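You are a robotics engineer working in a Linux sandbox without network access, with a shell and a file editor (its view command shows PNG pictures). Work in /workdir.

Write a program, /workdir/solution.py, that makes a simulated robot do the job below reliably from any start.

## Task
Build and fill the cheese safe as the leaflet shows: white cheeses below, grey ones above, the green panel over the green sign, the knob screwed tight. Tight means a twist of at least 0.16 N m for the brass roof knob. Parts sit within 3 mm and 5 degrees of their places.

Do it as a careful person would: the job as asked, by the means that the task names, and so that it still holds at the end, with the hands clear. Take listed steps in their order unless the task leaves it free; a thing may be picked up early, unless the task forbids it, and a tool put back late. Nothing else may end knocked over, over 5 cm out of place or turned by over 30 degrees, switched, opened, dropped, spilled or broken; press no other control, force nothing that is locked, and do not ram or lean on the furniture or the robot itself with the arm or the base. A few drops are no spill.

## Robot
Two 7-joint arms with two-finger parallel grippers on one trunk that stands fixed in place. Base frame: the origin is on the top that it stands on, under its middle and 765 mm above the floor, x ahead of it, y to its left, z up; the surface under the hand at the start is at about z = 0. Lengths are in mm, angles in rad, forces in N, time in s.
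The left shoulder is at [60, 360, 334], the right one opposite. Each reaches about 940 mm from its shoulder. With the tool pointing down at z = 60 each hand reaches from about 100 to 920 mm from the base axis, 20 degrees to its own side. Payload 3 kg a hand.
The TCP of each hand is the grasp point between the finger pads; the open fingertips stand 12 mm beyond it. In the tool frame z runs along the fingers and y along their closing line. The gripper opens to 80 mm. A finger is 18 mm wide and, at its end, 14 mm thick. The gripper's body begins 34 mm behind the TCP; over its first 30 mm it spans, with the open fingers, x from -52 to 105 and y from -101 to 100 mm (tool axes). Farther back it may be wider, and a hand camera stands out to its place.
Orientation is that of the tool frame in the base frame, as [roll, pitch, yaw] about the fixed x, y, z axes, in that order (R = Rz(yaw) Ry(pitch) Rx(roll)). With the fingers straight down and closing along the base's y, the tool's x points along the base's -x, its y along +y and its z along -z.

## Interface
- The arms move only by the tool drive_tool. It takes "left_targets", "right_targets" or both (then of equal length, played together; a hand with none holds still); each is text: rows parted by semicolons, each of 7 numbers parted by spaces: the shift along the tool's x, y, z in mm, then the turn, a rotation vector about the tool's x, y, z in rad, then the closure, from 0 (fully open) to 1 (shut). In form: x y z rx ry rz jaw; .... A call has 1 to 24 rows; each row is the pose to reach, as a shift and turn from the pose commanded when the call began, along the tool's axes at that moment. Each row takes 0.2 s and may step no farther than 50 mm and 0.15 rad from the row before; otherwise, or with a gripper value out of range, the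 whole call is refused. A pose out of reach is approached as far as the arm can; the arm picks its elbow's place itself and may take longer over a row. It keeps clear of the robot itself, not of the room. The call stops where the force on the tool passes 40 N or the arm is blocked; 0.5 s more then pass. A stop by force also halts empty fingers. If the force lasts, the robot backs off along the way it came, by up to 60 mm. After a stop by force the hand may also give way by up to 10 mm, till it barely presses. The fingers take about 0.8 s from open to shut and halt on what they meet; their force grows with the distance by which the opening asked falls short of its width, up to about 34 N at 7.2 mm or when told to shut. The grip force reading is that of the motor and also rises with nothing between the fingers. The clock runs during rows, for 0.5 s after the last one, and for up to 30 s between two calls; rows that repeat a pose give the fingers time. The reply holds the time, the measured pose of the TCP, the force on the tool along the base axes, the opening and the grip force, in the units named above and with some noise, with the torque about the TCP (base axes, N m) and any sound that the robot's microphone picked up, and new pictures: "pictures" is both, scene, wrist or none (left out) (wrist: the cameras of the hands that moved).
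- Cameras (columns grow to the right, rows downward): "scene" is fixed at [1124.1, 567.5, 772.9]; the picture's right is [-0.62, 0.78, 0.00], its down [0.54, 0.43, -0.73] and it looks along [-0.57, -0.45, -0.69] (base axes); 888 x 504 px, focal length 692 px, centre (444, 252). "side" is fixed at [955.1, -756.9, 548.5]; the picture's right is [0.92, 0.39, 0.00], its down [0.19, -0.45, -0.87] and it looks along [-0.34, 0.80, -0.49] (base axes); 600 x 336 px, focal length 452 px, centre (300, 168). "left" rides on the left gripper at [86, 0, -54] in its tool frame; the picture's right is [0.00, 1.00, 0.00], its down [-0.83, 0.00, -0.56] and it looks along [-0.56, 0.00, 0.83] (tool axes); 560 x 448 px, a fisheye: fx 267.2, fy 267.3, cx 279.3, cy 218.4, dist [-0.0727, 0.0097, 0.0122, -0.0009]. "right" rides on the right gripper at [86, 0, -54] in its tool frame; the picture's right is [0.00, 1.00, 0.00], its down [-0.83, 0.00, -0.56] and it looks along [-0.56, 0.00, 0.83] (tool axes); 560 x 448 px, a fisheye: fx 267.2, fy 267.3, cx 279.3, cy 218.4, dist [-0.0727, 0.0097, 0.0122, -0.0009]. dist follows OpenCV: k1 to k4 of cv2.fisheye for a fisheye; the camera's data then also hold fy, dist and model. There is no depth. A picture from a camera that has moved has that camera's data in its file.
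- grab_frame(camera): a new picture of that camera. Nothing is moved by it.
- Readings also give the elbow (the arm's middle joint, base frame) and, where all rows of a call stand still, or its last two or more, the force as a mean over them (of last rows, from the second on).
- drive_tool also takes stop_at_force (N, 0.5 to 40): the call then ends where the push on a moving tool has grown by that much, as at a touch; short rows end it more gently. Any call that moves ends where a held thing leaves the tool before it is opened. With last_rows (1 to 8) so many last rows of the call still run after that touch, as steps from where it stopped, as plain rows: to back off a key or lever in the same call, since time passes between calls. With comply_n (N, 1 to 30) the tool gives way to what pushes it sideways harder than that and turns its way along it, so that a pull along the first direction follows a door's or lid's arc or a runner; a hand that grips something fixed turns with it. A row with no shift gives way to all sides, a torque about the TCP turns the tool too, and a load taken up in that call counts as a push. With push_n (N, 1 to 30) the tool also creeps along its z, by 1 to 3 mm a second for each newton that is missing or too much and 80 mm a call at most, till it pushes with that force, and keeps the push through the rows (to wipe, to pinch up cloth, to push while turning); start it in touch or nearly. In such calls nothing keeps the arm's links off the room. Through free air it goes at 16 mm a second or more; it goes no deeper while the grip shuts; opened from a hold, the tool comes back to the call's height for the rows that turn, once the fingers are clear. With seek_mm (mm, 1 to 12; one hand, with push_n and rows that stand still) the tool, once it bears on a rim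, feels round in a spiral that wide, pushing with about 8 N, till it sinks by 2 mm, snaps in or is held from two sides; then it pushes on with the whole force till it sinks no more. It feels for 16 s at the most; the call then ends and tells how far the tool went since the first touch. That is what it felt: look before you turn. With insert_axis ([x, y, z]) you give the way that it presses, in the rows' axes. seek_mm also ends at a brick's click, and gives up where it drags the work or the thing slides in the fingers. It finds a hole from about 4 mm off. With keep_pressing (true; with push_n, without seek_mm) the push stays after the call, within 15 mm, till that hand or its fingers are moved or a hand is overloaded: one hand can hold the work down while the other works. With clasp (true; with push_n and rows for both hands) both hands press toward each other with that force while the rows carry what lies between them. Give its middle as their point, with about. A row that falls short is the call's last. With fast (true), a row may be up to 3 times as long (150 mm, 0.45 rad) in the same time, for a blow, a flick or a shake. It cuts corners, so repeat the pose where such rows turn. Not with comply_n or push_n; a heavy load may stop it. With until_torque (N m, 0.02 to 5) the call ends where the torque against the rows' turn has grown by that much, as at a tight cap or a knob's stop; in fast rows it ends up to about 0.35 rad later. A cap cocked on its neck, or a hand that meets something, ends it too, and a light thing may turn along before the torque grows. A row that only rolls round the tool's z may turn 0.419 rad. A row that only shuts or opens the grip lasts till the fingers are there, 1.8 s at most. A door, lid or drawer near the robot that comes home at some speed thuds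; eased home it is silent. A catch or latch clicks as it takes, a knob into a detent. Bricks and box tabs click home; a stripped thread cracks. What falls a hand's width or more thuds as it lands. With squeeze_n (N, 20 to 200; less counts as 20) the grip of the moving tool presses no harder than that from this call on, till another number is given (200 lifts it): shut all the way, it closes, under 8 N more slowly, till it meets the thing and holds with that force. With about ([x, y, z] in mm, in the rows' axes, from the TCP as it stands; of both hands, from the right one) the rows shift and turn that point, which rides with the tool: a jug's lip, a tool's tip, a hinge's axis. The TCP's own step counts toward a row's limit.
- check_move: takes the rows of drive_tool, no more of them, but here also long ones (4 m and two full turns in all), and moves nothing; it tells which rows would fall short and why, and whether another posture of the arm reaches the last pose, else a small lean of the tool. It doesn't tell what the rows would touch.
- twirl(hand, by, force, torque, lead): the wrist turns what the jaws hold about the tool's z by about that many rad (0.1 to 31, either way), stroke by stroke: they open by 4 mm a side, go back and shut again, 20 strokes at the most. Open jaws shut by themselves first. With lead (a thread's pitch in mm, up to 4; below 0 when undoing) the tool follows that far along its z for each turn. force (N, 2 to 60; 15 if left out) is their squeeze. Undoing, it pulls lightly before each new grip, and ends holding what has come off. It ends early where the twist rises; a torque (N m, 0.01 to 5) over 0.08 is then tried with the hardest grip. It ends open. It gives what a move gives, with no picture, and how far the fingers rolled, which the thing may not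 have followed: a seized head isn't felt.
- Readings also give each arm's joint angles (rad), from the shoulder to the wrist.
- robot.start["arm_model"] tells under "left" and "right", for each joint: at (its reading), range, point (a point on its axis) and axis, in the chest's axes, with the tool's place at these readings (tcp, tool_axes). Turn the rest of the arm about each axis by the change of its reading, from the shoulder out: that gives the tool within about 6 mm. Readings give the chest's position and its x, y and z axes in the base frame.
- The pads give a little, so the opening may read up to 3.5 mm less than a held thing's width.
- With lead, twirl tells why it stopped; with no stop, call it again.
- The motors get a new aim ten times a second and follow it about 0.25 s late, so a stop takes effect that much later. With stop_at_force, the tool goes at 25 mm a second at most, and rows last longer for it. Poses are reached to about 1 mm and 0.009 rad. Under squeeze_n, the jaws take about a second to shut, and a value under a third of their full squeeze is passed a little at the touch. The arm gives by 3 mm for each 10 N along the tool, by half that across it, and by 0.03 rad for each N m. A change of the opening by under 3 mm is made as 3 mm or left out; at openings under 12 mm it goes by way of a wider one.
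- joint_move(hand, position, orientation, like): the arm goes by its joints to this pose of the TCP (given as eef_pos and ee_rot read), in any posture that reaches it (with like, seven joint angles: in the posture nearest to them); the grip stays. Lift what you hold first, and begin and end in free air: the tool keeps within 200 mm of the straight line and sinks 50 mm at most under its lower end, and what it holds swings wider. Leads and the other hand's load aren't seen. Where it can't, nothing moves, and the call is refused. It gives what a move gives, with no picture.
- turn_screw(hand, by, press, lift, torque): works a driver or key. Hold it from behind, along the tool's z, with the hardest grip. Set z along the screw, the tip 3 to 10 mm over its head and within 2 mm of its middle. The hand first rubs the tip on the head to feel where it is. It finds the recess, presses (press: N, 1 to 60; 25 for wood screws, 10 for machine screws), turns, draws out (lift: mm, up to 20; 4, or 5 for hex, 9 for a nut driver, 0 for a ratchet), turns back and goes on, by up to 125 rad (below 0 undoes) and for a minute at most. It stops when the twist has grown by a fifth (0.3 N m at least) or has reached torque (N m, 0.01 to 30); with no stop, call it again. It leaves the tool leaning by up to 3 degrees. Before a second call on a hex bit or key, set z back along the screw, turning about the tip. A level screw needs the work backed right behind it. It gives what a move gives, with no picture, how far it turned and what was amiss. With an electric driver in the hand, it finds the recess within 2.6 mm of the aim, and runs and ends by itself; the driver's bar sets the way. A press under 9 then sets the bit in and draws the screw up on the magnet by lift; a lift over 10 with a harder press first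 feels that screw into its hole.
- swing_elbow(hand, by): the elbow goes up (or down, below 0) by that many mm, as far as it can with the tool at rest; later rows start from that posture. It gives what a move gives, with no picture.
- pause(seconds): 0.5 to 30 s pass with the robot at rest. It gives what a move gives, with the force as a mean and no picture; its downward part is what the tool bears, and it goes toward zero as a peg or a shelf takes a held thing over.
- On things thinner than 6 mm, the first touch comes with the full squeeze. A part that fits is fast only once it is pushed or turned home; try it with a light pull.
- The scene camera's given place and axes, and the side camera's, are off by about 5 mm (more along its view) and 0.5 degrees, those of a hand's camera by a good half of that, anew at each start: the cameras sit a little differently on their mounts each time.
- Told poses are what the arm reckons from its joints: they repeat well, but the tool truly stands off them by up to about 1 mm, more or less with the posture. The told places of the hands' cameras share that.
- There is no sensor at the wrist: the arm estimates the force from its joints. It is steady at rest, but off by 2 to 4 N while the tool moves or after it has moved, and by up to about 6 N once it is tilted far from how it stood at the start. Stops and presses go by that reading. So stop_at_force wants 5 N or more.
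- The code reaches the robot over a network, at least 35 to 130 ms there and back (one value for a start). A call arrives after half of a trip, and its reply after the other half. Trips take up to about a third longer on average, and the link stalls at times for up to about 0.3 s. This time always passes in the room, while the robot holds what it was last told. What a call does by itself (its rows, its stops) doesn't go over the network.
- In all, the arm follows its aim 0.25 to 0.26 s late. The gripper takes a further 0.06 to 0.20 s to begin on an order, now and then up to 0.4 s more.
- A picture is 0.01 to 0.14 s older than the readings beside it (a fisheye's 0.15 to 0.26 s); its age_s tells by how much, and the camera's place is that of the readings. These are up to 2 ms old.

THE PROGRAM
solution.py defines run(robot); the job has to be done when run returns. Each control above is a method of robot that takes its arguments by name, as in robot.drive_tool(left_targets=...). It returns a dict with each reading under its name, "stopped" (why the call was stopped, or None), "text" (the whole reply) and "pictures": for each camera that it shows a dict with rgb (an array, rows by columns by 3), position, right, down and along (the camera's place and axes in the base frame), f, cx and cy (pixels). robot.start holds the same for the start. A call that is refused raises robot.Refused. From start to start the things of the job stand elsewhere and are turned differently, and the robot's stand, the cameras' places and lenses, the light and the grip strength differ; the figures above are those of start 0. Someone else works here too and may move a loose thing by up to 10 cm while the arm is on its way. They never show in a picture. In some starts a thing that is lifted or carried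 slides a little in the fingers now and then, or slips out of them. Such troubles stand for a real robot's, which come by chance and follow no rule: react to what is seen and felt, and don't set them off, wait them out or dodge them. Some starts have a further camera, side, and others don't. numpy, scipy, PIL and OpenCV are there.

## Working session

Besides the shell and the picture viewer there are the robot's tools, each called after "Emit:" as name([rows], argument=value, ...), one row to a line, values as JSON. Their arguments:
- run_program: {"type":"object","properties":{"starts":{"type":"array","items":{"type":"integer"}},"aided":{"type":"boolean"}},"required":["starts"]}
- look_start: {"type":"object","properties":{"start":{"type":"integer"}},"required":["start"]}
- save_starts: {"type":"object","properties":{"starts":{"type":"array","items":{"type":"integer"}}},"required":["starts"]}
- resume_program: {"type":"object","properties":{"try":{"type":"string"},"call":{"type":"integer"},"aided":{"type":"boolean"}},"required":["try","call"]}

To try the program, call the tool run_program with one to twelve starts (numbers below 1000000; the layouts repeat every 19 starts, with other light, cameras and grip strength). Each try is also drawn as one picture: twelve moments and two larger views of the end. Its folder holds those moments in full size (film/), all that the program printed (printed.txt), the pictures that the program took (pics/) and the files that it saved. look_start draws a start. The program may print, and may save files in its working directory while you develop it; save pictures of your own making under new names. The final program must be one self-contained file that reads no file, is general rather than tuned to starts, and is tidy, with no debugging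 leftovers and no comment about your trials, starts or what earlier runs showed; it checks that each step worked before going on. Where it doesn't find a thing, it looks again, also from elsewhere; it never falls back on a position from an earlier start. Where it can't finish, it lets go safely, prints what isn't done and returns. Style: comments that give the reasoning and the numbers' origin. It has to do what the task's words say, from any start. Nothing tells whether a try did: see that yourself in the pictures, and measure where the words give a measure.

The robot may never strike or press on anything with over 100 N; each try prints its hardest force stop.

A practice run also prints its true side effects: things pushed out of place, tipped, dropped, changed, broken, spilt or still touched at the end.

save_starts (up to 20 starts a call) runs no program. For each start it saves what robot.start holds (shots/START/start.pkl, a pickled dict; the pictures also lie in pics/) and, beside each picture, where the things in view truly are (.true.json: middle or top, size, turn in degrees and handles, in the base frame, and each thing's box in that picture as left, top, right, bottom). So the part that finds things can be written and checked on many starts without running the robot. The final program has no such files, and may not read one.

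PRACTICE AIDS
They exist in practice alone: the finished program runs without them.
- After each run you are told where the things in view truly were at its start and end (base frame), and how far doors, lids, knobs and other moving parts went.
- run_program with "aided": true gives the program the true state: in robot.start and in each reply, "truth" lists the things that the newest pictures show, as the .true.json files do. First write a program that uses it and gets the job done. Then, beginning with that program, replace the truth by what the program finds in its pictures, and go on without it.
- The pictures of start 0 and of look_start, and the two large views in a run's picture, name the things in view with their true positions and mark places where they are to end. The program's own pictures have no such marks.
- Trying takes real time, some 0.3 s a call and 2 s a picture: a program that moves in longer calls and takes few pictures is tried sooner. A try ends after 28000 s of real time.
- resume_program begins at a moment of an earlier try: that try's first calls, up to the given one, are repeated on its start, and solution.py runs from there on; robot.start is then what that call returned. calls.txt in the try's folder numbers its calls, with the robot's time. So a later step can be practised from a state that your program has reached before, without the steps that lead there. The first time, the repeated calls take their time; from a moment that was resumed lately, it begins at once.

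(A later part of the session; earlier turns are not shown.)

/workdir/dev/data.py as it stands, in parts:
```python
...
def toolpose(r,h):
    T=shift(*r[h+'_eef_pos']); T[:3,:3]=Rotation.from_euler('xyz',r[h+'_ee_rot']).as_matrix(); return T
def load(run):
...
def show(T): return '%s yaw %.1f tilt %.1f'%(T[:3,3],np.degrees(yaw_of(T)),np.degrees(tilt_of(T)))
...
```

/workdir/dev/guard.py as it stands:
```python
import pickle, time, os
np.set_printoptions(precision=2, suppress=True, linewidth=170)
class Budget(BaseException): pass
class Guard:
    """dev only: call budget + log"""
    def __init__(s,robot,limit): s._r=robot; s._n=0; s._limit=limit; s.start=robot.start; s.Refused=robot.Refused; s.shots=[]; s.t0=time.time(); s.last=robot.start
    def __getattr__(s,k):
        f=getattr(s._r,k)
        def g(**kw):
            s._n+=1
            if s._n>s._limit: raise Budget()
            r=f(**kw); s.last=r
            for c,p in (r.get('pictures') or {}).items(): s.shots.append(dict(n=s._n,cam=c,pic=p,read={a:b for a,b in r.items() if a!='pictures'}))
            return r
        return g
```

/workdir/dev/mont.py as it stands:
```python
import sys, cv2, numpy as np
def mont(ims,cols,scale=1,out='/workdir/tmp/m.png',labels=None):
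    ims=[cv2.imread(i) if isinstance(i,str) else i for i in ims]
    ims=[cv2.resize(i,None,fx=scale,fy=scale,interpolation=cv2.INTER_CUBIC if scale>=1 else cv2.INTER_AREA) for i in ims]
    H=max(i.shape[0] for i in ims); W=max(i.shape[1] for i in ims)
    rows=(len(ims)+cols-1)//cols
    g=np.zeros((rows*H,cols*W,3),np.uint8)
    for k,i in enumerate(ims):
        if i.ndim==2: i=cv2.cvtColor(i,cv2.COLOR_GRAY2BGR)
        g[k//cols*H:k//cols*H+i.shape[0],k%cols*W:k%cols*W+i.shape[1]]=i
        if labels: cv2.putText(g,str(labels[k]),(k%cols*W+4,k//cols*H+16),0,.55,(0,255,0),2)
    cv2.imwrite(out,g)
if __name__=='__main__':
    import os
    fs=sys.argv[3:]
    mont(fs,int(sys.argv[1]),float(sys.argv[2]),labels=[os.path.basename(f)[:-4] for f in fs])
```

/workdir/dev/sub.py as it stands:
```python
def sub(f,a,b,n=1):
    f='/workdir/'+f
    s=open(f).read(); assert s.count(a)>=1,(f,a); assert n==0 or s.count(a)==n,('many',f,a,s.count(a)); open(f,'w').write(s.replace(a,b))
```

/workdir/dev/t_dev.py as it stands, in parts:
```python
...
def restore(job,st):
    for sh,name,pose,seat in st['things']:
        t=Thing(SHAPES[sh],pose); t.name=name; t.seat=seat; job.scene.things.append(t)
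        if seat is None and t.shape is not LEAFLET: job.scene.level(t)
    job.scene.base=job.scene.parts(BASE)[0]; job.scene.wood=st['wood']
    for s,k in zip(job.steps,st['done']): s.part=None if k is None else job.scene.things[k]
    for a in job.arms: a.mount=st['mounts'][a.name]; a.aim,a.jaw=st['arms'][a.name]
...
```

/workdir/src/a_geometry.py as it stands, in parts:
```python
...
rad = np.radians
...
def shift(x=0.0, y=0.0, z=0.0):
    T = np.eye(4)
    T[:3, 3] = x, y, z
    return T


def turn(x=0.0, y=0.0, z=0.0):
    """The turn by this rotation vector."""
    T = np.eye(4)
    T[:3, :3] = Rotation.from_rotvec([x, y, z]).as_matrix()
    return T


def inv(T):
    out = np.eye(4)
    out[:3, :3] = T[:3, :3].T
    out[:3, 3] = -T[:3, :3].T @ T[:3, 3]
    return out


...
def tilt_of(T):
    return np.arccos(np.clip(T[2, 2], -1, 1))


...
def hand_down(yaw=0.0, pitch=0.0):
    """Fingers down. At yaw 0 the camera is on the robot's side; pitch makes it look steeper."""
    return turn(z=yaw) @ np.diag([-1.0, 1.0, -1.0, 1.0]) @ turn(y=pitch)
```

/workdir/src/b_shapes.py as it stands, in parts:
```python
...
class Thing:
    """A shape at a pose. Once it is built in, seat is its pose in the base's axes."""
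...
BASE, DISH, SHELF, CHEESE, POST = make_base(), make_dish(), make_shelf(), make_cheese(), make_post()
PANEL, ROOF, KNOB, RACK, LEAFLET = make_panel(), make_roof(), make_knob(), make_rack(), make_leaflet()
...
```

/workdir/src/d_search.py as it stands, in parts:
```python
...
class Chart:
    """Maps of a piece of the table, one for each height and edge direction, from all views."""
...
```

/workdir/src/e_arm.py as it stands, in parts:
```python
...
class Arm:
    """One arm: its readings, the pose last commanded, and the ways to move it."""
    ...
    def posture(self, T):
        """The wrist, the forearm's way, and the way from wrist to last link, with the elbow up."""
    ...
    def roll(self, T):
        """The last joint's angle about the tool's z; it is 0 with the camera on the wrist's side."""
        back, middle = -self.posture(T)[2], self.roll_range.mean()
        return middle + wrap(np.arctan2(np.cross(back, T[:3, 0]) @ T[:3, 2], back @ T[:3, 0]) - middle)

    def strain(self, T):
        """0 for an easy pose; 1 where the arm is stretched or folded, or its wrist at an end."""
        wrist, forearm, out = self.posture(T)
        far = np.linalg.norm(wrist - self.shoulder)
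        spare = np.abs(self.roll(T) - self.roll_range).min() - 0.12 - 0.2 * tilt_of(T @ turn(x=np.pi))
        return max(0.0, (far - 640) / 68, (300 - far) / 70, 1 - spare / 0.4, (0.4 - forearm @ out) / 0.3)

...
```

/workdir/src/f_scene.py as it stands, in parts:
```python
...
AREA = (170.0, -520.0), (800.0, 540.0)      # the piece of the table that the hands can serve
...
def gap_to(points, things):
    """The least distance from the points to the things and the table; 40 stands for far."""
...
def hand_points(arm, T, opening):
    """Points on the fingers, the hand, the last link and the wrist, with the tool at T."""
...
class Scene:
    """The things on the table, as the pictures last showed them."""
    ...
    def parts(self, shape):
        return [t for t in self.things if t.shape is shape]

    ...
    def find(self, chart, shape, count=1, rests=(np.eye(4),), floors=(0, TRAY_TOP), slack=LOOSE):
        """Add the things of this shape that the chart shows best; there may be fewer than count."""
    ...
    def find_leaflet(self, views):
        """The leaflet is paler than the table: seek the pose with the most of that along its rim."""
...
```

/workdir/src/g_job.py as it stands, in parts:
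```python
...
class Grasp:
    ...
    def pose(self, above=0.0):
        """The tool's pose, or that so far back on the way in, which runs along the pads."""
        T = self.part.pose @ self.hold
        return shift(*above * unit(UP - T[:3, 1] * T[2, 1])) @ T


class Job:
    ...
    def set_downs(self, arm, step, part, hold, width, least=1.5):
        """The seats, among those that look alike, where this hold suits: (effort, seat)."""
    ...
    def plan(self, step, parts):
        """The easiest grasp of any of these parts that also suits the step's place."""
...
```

Emit:
resume_program(try="009_start21", call=52)

```text
start 21: the program ran to its end; ended at 165 s after 17 calls; force stops 0; side effects: garde post is still touched; garde post is still touched; picture: runs/012_start21/film.png
truly, at the start (base frame, mm): cheese safe base middle [517.0, 66.0, 14.0], turned 95.0 degrees; goat cheese dish middle [674.0, -198.0, 26.0], turned 89.0 degrees; cheese safe shelf middle [653.0, -337.0, 48.0], turned 89.0 degrees; white goat cheese middle [684.0, 245.0, 19.0], turned 89.0 degrees; white goat cheese middle [524.0, 248.0, 19.0], turned 89.0 degrees; ash goat cheese middle [604.0, 246.0, 19.0], turned 89.0 degrees; ash goat cheese middle [354.0, 313.0, 11.0], turned -162.0 degrees; grooved corner post middle [685.0, 304.0, 66.0], turned 89.0 degrees; grooved corner post middle [605.0, 306.0, 66.0], turned 89.0 degrees; grooved corner post middle [525.0, 308.0, 66.0], turned 89.0 degrees; grooved corner post middle [445.0, 310.0, 66.0], turned 89.0 degrees; plain gauze panel middle [447.0, 413.0, 55.0], turned 89.0 degrees; plain gauze panel middle [527.0, 412.0, 55.0], turned 89.0 degrees; plain gauze panel middle [687.0, 408.0, 55.0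], turned 89.0 degrees; green gauze panel middle [607.0, 410.0, 55.0], turned 89.0 degrees; cheese safe roof middle [436.0, -278.0, 36.0], turned 84.0 degrees
truly, at the end (base frame, mm): cheese safe base middle [514.0, 59.0, 14.0], turned 93.0 degrees; goat cheese dish middle [514.0, 60.0, 41.0], turned 93.0 degrees; cheese safe shelf middle [653.0, -337.0, 48.0], turned 89.0 degrees; white goat cheese middle [516.0, 30.0, 42.0], turned 61.0 degrees; white goat cheese middle [599.0, 194.0, 19.0], turned 73.0 degrees; ash goat cheese middle [676.0, 170.0, 19.0], turned 73.0 degrees; ash goat cheese middle [354.0, 313.0, 11.0], turned -162.0 degrees; grooved corner post middle [769.0, 204.0, 66.0], turned 73.0 degrees; grooved corner post middle [693.0, 228.0, 66.0], turned 73.0 degrees; grooved corner post middle [623.0, 236.0, 68.0], turned 72.0 degrees; grooved corner post middle [542.0, 285.0, 67.0], turned 73.0 degrees; plain gauze panel middle [575.0, 374.0, 55.0], turned 73.0 degrees; plain gauze panel middle [650.0, 350.0, 55.0], turned 73.0 degrees; plain gauze panel middle [803.0, 302.0, 55.0], turned 73.0 degrees; green gauze panel middle [727.0, 326.0, 55.0], turned 73.0 degrees; cheese safe roof middle [436.0, -278.0, 36.0], turned 84.0 degrees
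=== step 1 white cheese call 52 t 112 real 0
plan white cheese ('left', '[683.9 244.2   8. ] yaw 0.1 tilt 0.0', 'pitch 30', 'open', 56) cost 5.5
  look1 0.91 [0.34 0.35 0.  ] [-0.  0. -0.]
  look2 0.92 [ 0.03 -0.14  0.  ] [-0.  0. -0.] [684.2 244.4   8. ] yaw 0.1 tilt 0.0
  grip 38.6 [-1.   1.9 -1.3] off [-0.83 -0.42  0.2 ] [-0.19  0.06 -0.15]
  held 0.84 [-0.61 -0.3   0.  ] [-0.28  0.06  0.  ] free [-0.58 -0.57 -0.35] [-1.22  0.15 -0.  ]
  safe 0.74 [0.51 0.03 0.14] [-0.05  0.16 -0.02] z 0.14 tilt 0.17
  settled [-0.73 -0.04  6.74] [-0.34  0.23  0.08]
    to 0.3: h 1.7 True [ 0.1  0.3 -2. ] [ 0.12 -0.62  1.74] [ 
  safe 0.72 [ 0.07 -0.18  0.37] [0.02 0.14 0.1 ] z 0.51 tilt 0.30
  check 0.79 [-0.03 -0.43  1.17] [-0.14  0.29 -0.  ]
=== step 2 white cheese call 64 t 143 real 34
plan white cheese ('left', '[524.2 247.8   8. ] yaw -3.8 tilt 0.0', 'pitch 15', 'open', 56) cost 11.9
  look1 0.93 [-0.7   0.41  0.  ] [-0. -0. -0.]
TROUBLE Trouble('the left arm did not arrive (out of reach)') call 69
real 59
.
```

View /workdir/runs/012_start21/film.png

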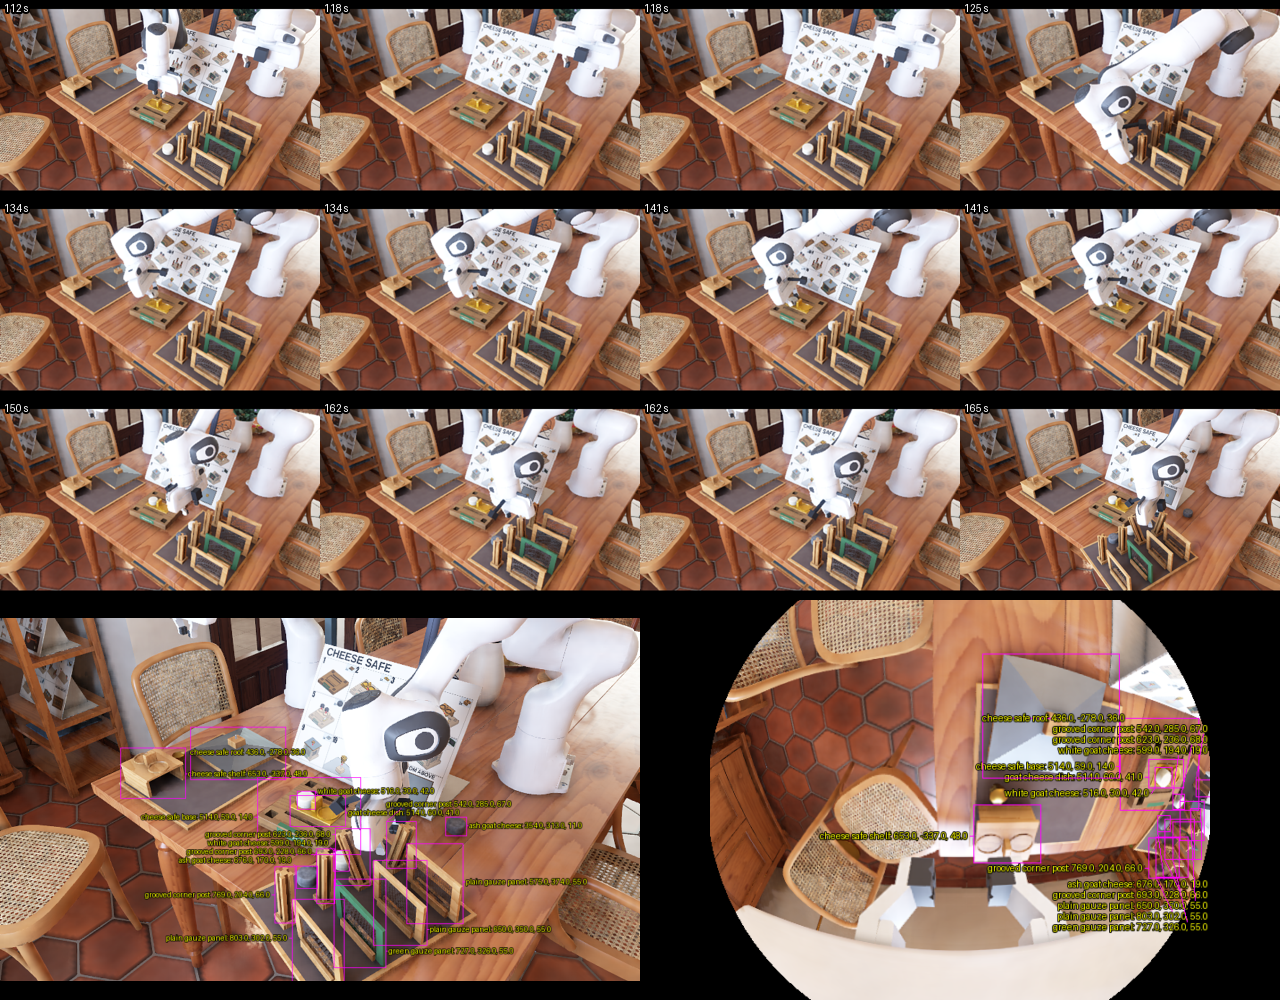

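```bash
cd /workdir && tail -20 runs/012_start21/calls.txt | cut -c1-400; ls runs/012_start21/pics runs/012_start21/film
```

```text
50 109.8 s drive_tool
51 111.6 s drive_tool
52 112.5 s drive_tool
53 118.2 s drive_tool
54 121.9 s drive_tool
55 123.8 s drive_tool
56 125.5 s drive_tool
57 127.3 s drive_tool
58 129.1 s drive_tool
59 133.6 s drive_tool
60 135.9 s drive_tool
61 138.0 s drive_tool
62 139.8 s drive_tool
63 141.0 s drive_tool
64 143.2 s drive_tool
65 149.8 s drive_tool
66 151.4 s drive_tool
67 156.5 s drive_tool
68 161.6 s drive_tool
69 164.8 s drive_tool
runs/012_start21/film:
00_112s.png
01_118s.png
02_118s.png
03_125s.png
04_134s.png
05_134s.png
06_141s.png
07_141s.png
08_150s.png
09_162s.png
10_162s.png
11_165s.png

runs/012_start21/pics:
069_right.json
069_right.png
072_left.json
072_left.png
073_left.json
073_left.png
078_left.json
078_left.png
085_left.json
085_left.png
088_left.json
088_left.png
092_left.json
092_left.png
```

```bash
cd /workdir && cat > tmp/t.py <<'E'
exec(open('/workdir/dev/data.py').read())
V,truth,D=load('012_start21')
class R: pass
R.start=D['start']
a=Arm(R,'left'); print(a.roll_range)
for s in D['shots']:
    if s['cam']=='left':
        T=toolpose(s['read'],'left'); print(s['n'],show(T@turn(x=np.pi)),'roll',a.roll(T),'strain',a.strain(T),s['read']['left_joint angles'],s['read']['text'][:150].replace('\n',' '))
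E
python tmp/t.py
```

```text
[ 3.65 -2.08]
54 [683.4 243.4 108.9] yaw 135.2 tilt 29.9 roll 0.4224674055121489 strain 0.05940730913586462 [-0.234, 0.969, 0.716, 1.354, -0.757, 1.578, -0.168] clock: 121.9 left_eef_pos: [683.4, 243.4, 108.9] left_ee_rot: [-3.138, -0.522, 2.359] left_wrist_force: [0.6, 0.4, -1.1] left_mean force: [0.86, 0.31,
55 [683.4 243.6  53.8] yaw 135.2 tilt 29.9 roll 0.40491179274771305 strain 0.10328022575206199 [-0.202, 1.052, 0.667, 1.335, -0.784, 1.506, -0.154] clock: 123.8 left_eef_pos: [683.4, 243.6, 53.8] left_ee_rot: [-3.138, -0.522, 2.359] left_wrist_force: [-0.4, 2.0, -4.1] left_mean force: [-0.17, 2.01
59 [518.5  35.7  91.7] yaw 110.1 tilt 29.9 roll 0.3782035846791416 strain 0.0 [-0.021, 0.873, 0.862, 1.723, -0.82, 1.461, -0.042] clock: 133.6 left_eef_pos: [518.5, 35.7, 91.7] left_ee_rot: [-3.133, -0.522, 1.92] left_wrist_force: [1.2, 0.1, -2.4] left_mean force: [0.95, 0.24, -2
64 [520.2  36.5  98.7] yaw 110.3 tilt 30.1 roll 0.3761451410203964 strain 0.0 [-0.019, 0.859, 0.86, 1.723, -0.813, 1.47, -0.044] clock: 143.2 left_eef_pos: [520.2, 36.5, 98.7] left_ee_rot: [-3.14, -0.525, 1.925] left_wrist_force: [-1.0, 1.5, -1.7] left_mean force: [-1.19, 1.41, 
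66 [524.3 248.  109. ] yaw -79.1 tilt 14.9 roll -2.3439461047181624 strain 0.7625141289046969 [1.091, 0.354, -0.771, 2.388, 0.037, 0.632, 2.063] clock: 151.4 left_eef_pos: [524.3, 248.0, 109.0] left_ee_rot: [3.136, 0.26, -1.381] left_wrist_force: [-1.8, 1.0, -2.1] left_mean force: [-1.53, 1.34,
69 [525.9 248.3  59.6] yaw -77.5 tilt 14.8 roll 3.8229968470896996 strain 0.9909794326199549 [-0.232, 0.435, 0.476, 2.332, -0.766, 0.658, -3.609] clock: 164.8 left_eef_pos: [525.9, 248.3, 59.6] left_ee_rot: [-3.116, 0.257, -1.349] left_wrist_force: [-1.2, 1.3, 8.8] left_mean force: [0.54, 2.0, 9
```

```bash
cd /workdir && python - <<'E'
exec(open('dev/sub.py').read())
sub('src/e_arm.py',"""        spare = np.abs(self.roll(T) - self.roll_range).min() - 0.12 - 0.2 * tilt_of(T @ turn(x=np.pi))
""","""        spare = np.ptp(self.roll_range) / 2 - abs(self.roll(T) - self.roll_range.mean())
        spare -= 0.12 + 0.2 * tilt_of(T @ turn(x=np.pi))
""")
E
cat > dev/off.py <<'E'
exec(open('/workdir/dev/data.py').read())
_show=show
exec(open('/workdir/dev/guard.py').read()); exec(open('/workdir/dev/t_dev.py').read())
def job_at(run,call=None):
    D=pickle.load(open(f'/workdir/runs/{run}/shots.pkl','rb'))
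    class R: start=D['start']
    job=Job(R); restore(job,D['states'][call if call else max(D['states'])]); 
    for a in job.arms: a.pose=a.aim
    return job,D
E
cat > tmp/t.py <<'E'
exec(open('/workdir/dev/off.py').read())
job,D=job_at('012_start21',64)
for step in job.steps[2:]:
    t=time.time()
    g=job.plan(step,[t for t in job.scene.things if t.name==step.name and t.seat is None])
    print('   roll %.2f'%g.arm.roll(g.pose()),show(g.pose()@inv(hand_down())),'%.1fs'%(time.time()-t))
    p=g.part; c,seat=min(job.set_downs(g.arm,step,p,g.hold,g.width),key=lambda o:o[0]); p.seat=seat; p.pose=job.scene.base.pose@seat
E
python tmp/t.py
```

```text
plan white cheese None cost infTraceback (most recent call last):
  File "/workdir/tmp/t.py", line 6, in <module>
    print('   roll %.2f'%g.arm.roll(g.pose()),show(g.pose()@inv(hand_down())),'%.1fs'%(time.time()-t))
                         ^^^^^
AttributeError: 'NoneType' object has no attribute 'arm'
```

```bash
cd /workdir && cat > tmp/t.py <<'E'
exec(open('/workdir/dev/off.py').read())
job,D=job_at('012_start21',64)
part=[t for t in job.scene.things if t.name=='white cheese' and t.seat is None][0]
things=[t for t in job.scene.things if t is not part]
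for arm in job.arms:
  for pitch in (0,-10,-15,-30,15,30):
    for yaw in range(-180,180,5):
        T=shift(*part.pose[:3,3])@shift(z=21)@hand_down(rad(yaw),rad(pitch))
        g=min(gap_to(hand_points(arm,shift(z=z)@T,56),things) for z in (0,15,35,60))
        if g>0: print(arm.name,pitch,yaw,'gap %.1f roll %.2f strain %.2f far %.0f'%(g,arm.roll(T),arm.strain(T),np.linalg.norm(arm.posture(T)[0]-arm.shoulder)))
E
python tmp/t.py
```

```text
left -10 75 gap 3.5 roll -2.02 strain 1.25 far 410
left -10 80 gap 4.9 roll -2.09 strain 1.42 far 412
left -10 85 gap 6.2 roll -2.16 strain 1.59 far 414
left -10 90 gap 6.1 roll -2.22 strain 1.75 far 416
left -10 95 gap 4.5 roll -2.28 strain 1.90 far 418
left -10 100 gap 3.7 roll -2.35 strain 2.06 far 420
left -10 105 gap 0.5 roll 3.88 strain 1.96 far 422
left -15 70 gap 0.1 roll -2.12 strain 1.53 far 412
left -15 75 gap 7.0 roll -2.18 strain 1.68 far 416
left -15 80 gap 7.0 roll -2.24 strain 1.83 far 419
left -15 85 gap 7.0 roll -2.29 strain 1.96 far 422
left -15 90 gap 7.0 roll -2.34 strain 2.10 far 425
left -15 95 gap 6.2 roll 3.89 strain 2.03 far 428
left -15 100 gap 6.2 roll 3.83 strain 1.90 far 430
left -15 105 gap 4.9 roll 3.78 strain 1.77 far 433
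right -10 75 gap 3.5 roll -0.48 strain 0.22 far 655
right -10 80 gap 4.9 roll -0.59 strain 0.24 far 656
right -10 85 gap 6.2 roll -0.69 strain 0.26 far 658
right -10 90 gap 6.1 roll -0.79 strain 0.28 far 659
right -10 95 gap 4.5 roll -0.89 strain 0.31 far 661
right -10 100 gap 3.7 roll -0.98 strain 0.34 far 663
right -10 105 gap 0.5 roll -1.08 strain 0.37 far 665
right -15 70 gap 0.1 roll -0.44 strain 0.02 far 641
right -15 75 gap 7.0 roll -0.56 strain 0.04 far 643
right -15 80 gap 7.0 roll -0.67 strain 0.07 far 645
right -15 85 gap 7.0 roll -0.79 strain 0.10 far 647
right -15 90 gap 7.0 roll -0.89 strain 0.14 far 649
right -15 95 gap 6.2 roll -0.99 strain 0.18 far 652
right -15 100 gap 6.2 roll -1.09 strain 0.22 far 655
right -15 105 gap 4.9 roll -1.18 strain 0.26 far 658
```

```bash
cd /workdir && cat > tmp/t.py <<'E'
exec(open('/workdir/dev/off.py').read())
for r in SURVEYS:
    t=open(f'/workdir/runs/{r}/printed.txt').read()
    print(r,[l.strip()[:70] for l in t.splitlines() if 'leaflet' in l or 'rack' in l or 'base' in l][:3])
import collections
for n in range(19):
    fs=glob.glob(f'/workdir/shots/{n}/pics/*.true.json'); T={}
    for f in fs:
        for t in json.load(open(f))['things']: T[(t['name'],tuple(t['centre']))]=t
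    print(n,dict(collections.Counter(k[0].split()[-1] for k in T)))
    print('    ',[(k[0].split()[0][:3]+k[0].split()[-1][:4],[int(c) for c in k[1]],t['yaw'],t['tilt']) for k,t in T.items() if 'post' not in k[0] and 'panel' not in k[0]], [(k[1][:2],t['yaw']) for k,t in T.items() if 'post' in k[0]][:1])
E
python tmp/t.py
```

```text
007_start19 []
007_start20 []
008_start21 []
008_start22 []
008_start23 []
008_start24 []
008_start25 []
008_start26 []
008_start27 []
008_start28 []
008_start29 []
0 {'base': 1, 'dish': 1, 'shelf': 1, 'cheese': 4, 'post': 4, 'panel': 4, 'roof': 1}
     [('chebase', [538, 58, 14], 81.0, 0), ('goadish', [674, -198, 26], 89.0, 0), ('cheshel', [590, -337, 48], 15.0, 0), ('whichee', [727, 245, 19], -154.0, 0), ('whichee', [524, 248, 19], 89.0, 0), ('ashchee', [604, 246, 19], 89.0, 0), ('ashchee', [433, 206, 17], -44.0, 21), ('cheroof', [380, -273, 35], -4.0, 5)] [((685.0, 304.0), 89.0)]
1 {'base': 1, 'dish': 1, 'shelf': 1, 'cheese': 4, 'post': 4, 'panel': 4, 'roof': 1}
     [('chebase', [492, 5, 14], 86.0, 0), ('goadish', [674, -198, 26], 89.0, 0), ('cheshel', [653, -337, 48], 89.0, 0), ('whichee', [697, 250, 19], 92.0, 0), ('whichee', [537, 245, 19], 92.0, 0), ('ashchee', [617, 247, 19], 92.0, 0), ('ashchee', [292, 391, 11], 98.0, 0), ('cheroof', [471, -344, 36], 76.0, 0)] [((695.0, 310.0), 92.0)]
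2 {'base': 1, 'dish': 1, 'shelf': 1, 'cheese': 4, 'post': 4, 'panel': 4, 'roof': 1}
     [('chebase', [517, 66, 14], 95.0, 0), ('goadish', [674, -198, 26], 89.0, 0), ('cheshel', [653, -337, 48], 89.0, 0), ('whichee', [684, 245, 19], 89.0, 0), ('whichee', [524, 248, 19], 89.0, 0), ('ashchee', [604, 246, 19], 89.0, 0), ('ashchee', [354, 313, 11], -162.0, 0), ('cheroof', [436, -278, 36], 84.0, 0)] [((685.0, 304.0), 89.0)]
3 {'base': 1, 'dish': 1, 'shelf': 1, 'cheese': 4, 'post': 4, 'panel': 4, 'roof': 1}
     [('chebase', [497, -5, 14], 94.0, 0), ('goadish', [624, -198, 26], 89.0, 0), ('cheshel', [603, -337, 48], 89.0, 0), ('whichee', [634, 244, 19], 89.0, 0), ('whichee', [487, 250, 19], 103.0, 0), ('ashchee', [554, 246, 19], 89.0, 0), ('ashchee', [247, 400, 11], -89.0, 0), ('cheroof', [434, -300, 36], 89.0, 0)] [((635.0, 304.0), 89.0)]
4 {'base': 1, 'dish': 1, 'shelf': 1, 'cheese': 4, 'post': 4, 'panel': 4, 'roof': 1}
     [('chebase', [641, 9, 14], 87.0, 0), ('goadish', [674, -198, 26], 89.0, 0), ('cheshel', [653, -337, 48], 89.0, 0), ('whichee', [732, 444, 19], -92.0, 0), ('whichee', [504, 241, 19], 101.0, 0), ('ashchee', [604, 246, 19], 89.0, 0), ('ashchee', [392, 411, 16], -144.0, 18), ('cheroof', [438, -299, 36], 6.0, 0)] [((685.0, 304.0), 89.0)]
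5 {'base': 1, 'dish': 1, 'shelf': 1, 'cheese': 4, 'post': 4, 'panel': 4, 'roof': 1}
     [('chebase', [539, 35, 14], 67.0, 0), ('goadish', [624, -198, 26], 89.0, 0), ('cheshel', [603, -337, 48], 89.0, 0), ('whichee', [640, 245, 19], 90.0, 0), ('whichee', [480, 244, 19], 90.0, 0), ('ashchee', [580, 244, 19], -156.0, 0), ('ashchee', [358, 224, 19], 65.0, 0), ('cheroof', [378, -292, 36], -112.0, 0)] [((639.0, 305.0), 90.0)]
6 {'base': 1, 'dish': 1, 'shelf': 1, 'cheese': 4, 'post': 4, 'panel': 4, 'roof': 1}
     [('chebase', [526, -6, 14], 82.0, 0), ('goadish', [646, -251, 26], -1.0, 0), ('cheshel', [603, -387, 48], 89.0, 0), ('whichee', [679, 206, 19], -92.0, 0), ('whichee', [473, 201, 19], 86.0, 0), ('ashchee', [533, 189, 19], -154.0, 0), ('ashchee', [358, 205, 19], 169.0, 0), ('cheroof', [434, -403, 36], -11.0, 0)] [((637.0, 250.0), 86.0)]
7 {'base': 1, 'dish': 1, 'shelf': 1, 'cheese': 4, 'post': 4, 'panel': 4, 'roof': 1}
     [('chebase', [539, -11, 14], 87.0, 0), ('goadish', [696, -203, 26], 168.0, 0), ('cheshel', [653, -337, 48], 89.0, 0), ('whichee', [676, 242, 19], 88.0, 0), ('whichee', [516, 248, 19], 88.0, 0), ('ashchee', [596, 245, 19], 88.0, 0), ('ashchee', [384, 388, 16], -128.0, 17), ('cheroof', [433, -341, 34], 98.0, 3)] [((678.0, 302.0), 88.0)]
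8 {'base': 1, 'dish': 1, 'shelf': 1, 'cheese': 4, 'post': 4, 'panel': 4, 'roof': 1}
     [('chebase', [538, 50, 14], 95.0, 0), ('goadish', [648, -192, 26], -13.0, 0), ('cheshel', [653, -337, 48], 89.0, 0), ('whichee', [699, 238, 19], -131.0, 0), ('whichee', [524, 248, 19], 89.0, 0), ('ashchee', [604, 246, 19], 89.0, 0), ('ashchee', [340, 319, 11], -173.0, 0), ('cheroof', [484, -300, 36], 89.0, 0)] [((685.0, 304.0), 89.0)]
9 {'base': 1, 'dish': 1, 'shelf': 1, 'cheese': 4, 'post': 4, 'panel': 4, 'roof': 1}
     [('chebase', [517, -12, 14], 87.0, 0), ('goadish', [624, -198, 26], 89.0, 0), ('cheshel', [603, -337, 48], 89.0, 0), ('whichee', [612, 241, 19], 82.0, 0), ('whichee', [474, 248, 19], 89.0, 0), ('ashchee', [554, 246, 19], 89.0, 0), ('ashchee', [353, 207, 17], 153.0, 20), ('cheroof', [337, -330, 33], -156.0, 4)] [((635.0, 304.0), 89.0)]
10 {'base': 1, 'dish': 1, 'shelf': 1, 'cheese': 4, 'post': 4, 'panel': 4, 'roof': 1}
     [('chebase', [501, 11, 14], 79.0, 0), ('goadish', [680, -201, 26], 89.0, 0), ('cheshel', [660, -341, 48], 89.0, 0), ('whichee', [705, 250, 19], 57.0, 0), ('whichee', [524, 248, 19], 89.0, 0), ('ashchee', [587, 249, 19], -169.0, 0), ('ashchee', [279, 353, 11], -168.0, 0), ('cheroof', [427, -316, 36], -30.0, 0)] [((685.0, 304.0), 89.0)]
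11 {'base': 1, 'dish': 1, 'shelf': 1, 'cheese': 4, 'post': 4, 'panel': 4, 'roof': 1}
     [('chebase', [553, 27, 14], 81.0, 0), ('goadish', [674, -198, 26], 89.0, 0), ('cheshel', [653, -337, 48], 89.0, 0), ('whichee', [704, 241, 19], 42.0, 0), ('whichee', [524, 248, 19], 89.0, 0), ('ashchee', [604, 246, 19], 89.0, 0), ('ashchee', [407, 234, 19], -133.0, 0), ('cheroof', [465, -333, 35], -85.0, 0)] [((685.0, 304.0), 89.0)]
12 {'base': 1, 'dish': 1, 'shelf': 1, 'cheese': 4, 'post': 4, 'panel': 4, 'roof': 1}
     [('chebase', [506, 34, 14], 75.0, 0), ('goadish', [685, -214, 26], 173.0, 0), ('cheshel', [653, -337, 48], 89.0, 0), ('whichee', [684, 244, 19], 89.0, 0), ('whichee', [524, 248, 19], 89.0, 0), ('ashchee', [604, 246, 19], 89.0, 0), ('ashchee', [490, 418, 19], 87.0, 0), ('cheroof', [410, -320, 34], 143.0, 3)] [((685.0, 304.0), 89.0)]
13 {'base': 1, 'dish': 1, 'shelf': 1, 'cheese': 4, 'post': 4, 'panel': 4, 'roof': 1}
     [('chebase', [587, 67, 14], 75.0, 0), ('goadish', [674, -198, 26], 89.0, 0), ('cheshel', [653, -337, 48], 89.0, 0), ('whichee', [684, 244, 19], 89.0, 0), ('whichee', [511, 250, 19], 143.0, 0), ('ashchee', [604, 246, 19], 89.0, 0), ('ashchee', [333, 313, 11], 33.0, 0), ('cheroof', [428, -306, 36], -102.0, 0)] [((685.0, 304.0), 89.0)]
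14 {}
     [] []
15 {'base': 1, 'dish': 1, 'shelf': 1, 'cheese': 4, 'post': 4, 'panel': 4, 'roof': 1}
     [('chebase', [494, 70, 14], 99.0, 0), ('goadish', [730, -195, 24], -89.0, 13), ('cheshel', [653, -337, 48], 89.0, 0), ('whichee', [684, 245, 19], 89.0, 0), ('whichee', [524, 248, 19], 89.0, 0), ('ashchee', [604, 246, 19], 89.0, 0), ('ashchee', [267, 380, 11], -106.0, 0), ('cheroof', [478, -243, 36], -87.0, 0)] [((685.0, 304.0), 89.0)]
16 {'base': 1, 'dish': 1, 'shelf': 1, 'cheese': 4, 'post': 4, 'panel': 4, 'roof': 1}
     [('chebase', [592, 46, 14], 108.0, 0), ('goadish', [677, -192, 26], 90.0, 0), ('cheshel', [699, -343, 48], -179.0, 0), ('whichee', [684, 245, 19], 89.0, 0), ('whichee', [524, 248, 19], 89.0, 0), ('ashchee', [604, 246, 19], 89.0, 0), ('ashchee', [287, 360, 11], 80.0, 0), ('cheroof', [417, -308, 36], -160.0, 0)] [((685.0, 304.0), 89.0)]
17 {'base': 1, 'dish': 1, 'shelf': 1, 'cheese': 4, 'post': 4, 'panel': 4, 'roof': 1}
     [('chebase', [531, 28, 14], 114.0, 0), ('goadish', [647, -179, 26], 6.0, 0), ('cheshel', [608, -305, 48], 0.0, 0), ('whichee', [684, 244, 19], 89.0, 0), ('whichee', [524, 248, 19], 89.0, 0), ('ashchee', [583, 247, 19], -14.0, 0), ('ashchee', [351, 391, 11], -100.0, 0), ('cheroof', [404, -345, 34], -88.0, 3)] [((685.0, 304.0), 89.0)]
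18 {'base': 1, 'dish': 1, 'shelf': 1, 'cheese': 4, 'post': 4, 'panel': 4, 'roof': 1}
     [('chebase', [519, 52, 14], 104.0, 0), ('goadish', [674, -198, 26], 89.0, 0), ('cheshel', [632, -337, 48], -1.0, 0), ('whichee', [684, 245, 19], 89.0, 0), ('whichee', [524, 248, 19], 89.0, 0), ('ashchee', [604, 246, 19], 89.0, 0), ('ashchee', [270, 340, 11], 154.0, 0), ('cheroof', [394, -326, 34], 40.0, 3)] [((685.0, 304.0), 89.0)]
```

```bash
cd /workdir && cat > tmp/t.py <<'E'
exec(open('/workdir/dev/off.py').read())
out={}
for r in SURVEYS:
    V,truth,D=load(r); n=int(r.split('start')[1])%19
    b=[t for t in truth if 'base' in t['name']][0]
    sc=Scene(); sc.base=Thing(BASE,shift(*b['centre'][:2])@turn(z=rad(b['yaw']))); sc.things.append(sc.base)
    sc.find_leaflet(V[:7]); L=sc.parts(LEAFLET)
    k=sc.find(Chart(V,*AREA),KNOB)
    print(r,n,L and show(L[0].pose),k and show(k[0].pose)); out[n]=(L[0].pose,k[0].pose)
pickle.dump(out,open('/workdir/tmp/leaf.pkl','wb'))
E
timeout 500 python tmp/t.py
```

```text
007_start19 0 [355.4  61.5  -0. ] yaw -0.7 tilt 0.0 [ 581.5 -164.2   12. ] yaw 22.0 tilt 1.5
007_start20 1 [353.7  54.5   0. ] yaw -4.4 tilt 0.0 [ 518.1 -170.3    8. ] yaw 21.2 tilt 0.0
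008_start21 2 [359.1  46.4   0. ] yaw 0.1 tilt 0.0 [ 564.7 -354.7    8. ] yaw -2.0 tilt 0.0
008_start22 3 [305.8  39.2   0. ] yaw -3.0 tilt 0.0 [ 457.3 -173.7   10.5] yaw 2.8 tilt 0.9
008_start23 4 [357.9  57.1  -0. ] yaw 0.2 tilt 0.0 [ 502.8 -164.5    8. ] yaw -0.5 tilt 0.0
008_start24 5 [310.9  53.4   0. ] yaw 0.1 tilt 0.0 [ 532.7 -162.9    8. ] yaw 29.4 tilt 0.0
008_start25 6 [309.7  -7.2   0. ] yaw 1.8 tilt 0.0 [ 502.2 -249.6    8. ] yaw 15.6 tilt 0.0
008_start26 7 [351.8   6.9   0. ] yaw -3.7 tilt 0.0 [ 495.  -178.5    8. ] yaw 2.1 tilt 0.0
008_start27 8 [350.8  47.5   0. ] yaw 3.6 tilt 0.0 [ 491.  -167.3   11.1] yaw 35.6 tilt 1.2
008_start28 9 [305.8  42.9   0. ] yaw -0.3 tilt 0.0 [ 530.5 -166.5    8. ] yaw 22.5 tilt 0.0
008_start29 10 [364.2  35.5   0. ] yaw -1.0 tilt 0.0 [ 593.2 -167.1    5.2] yaw 22.6 tilt 0.5
```

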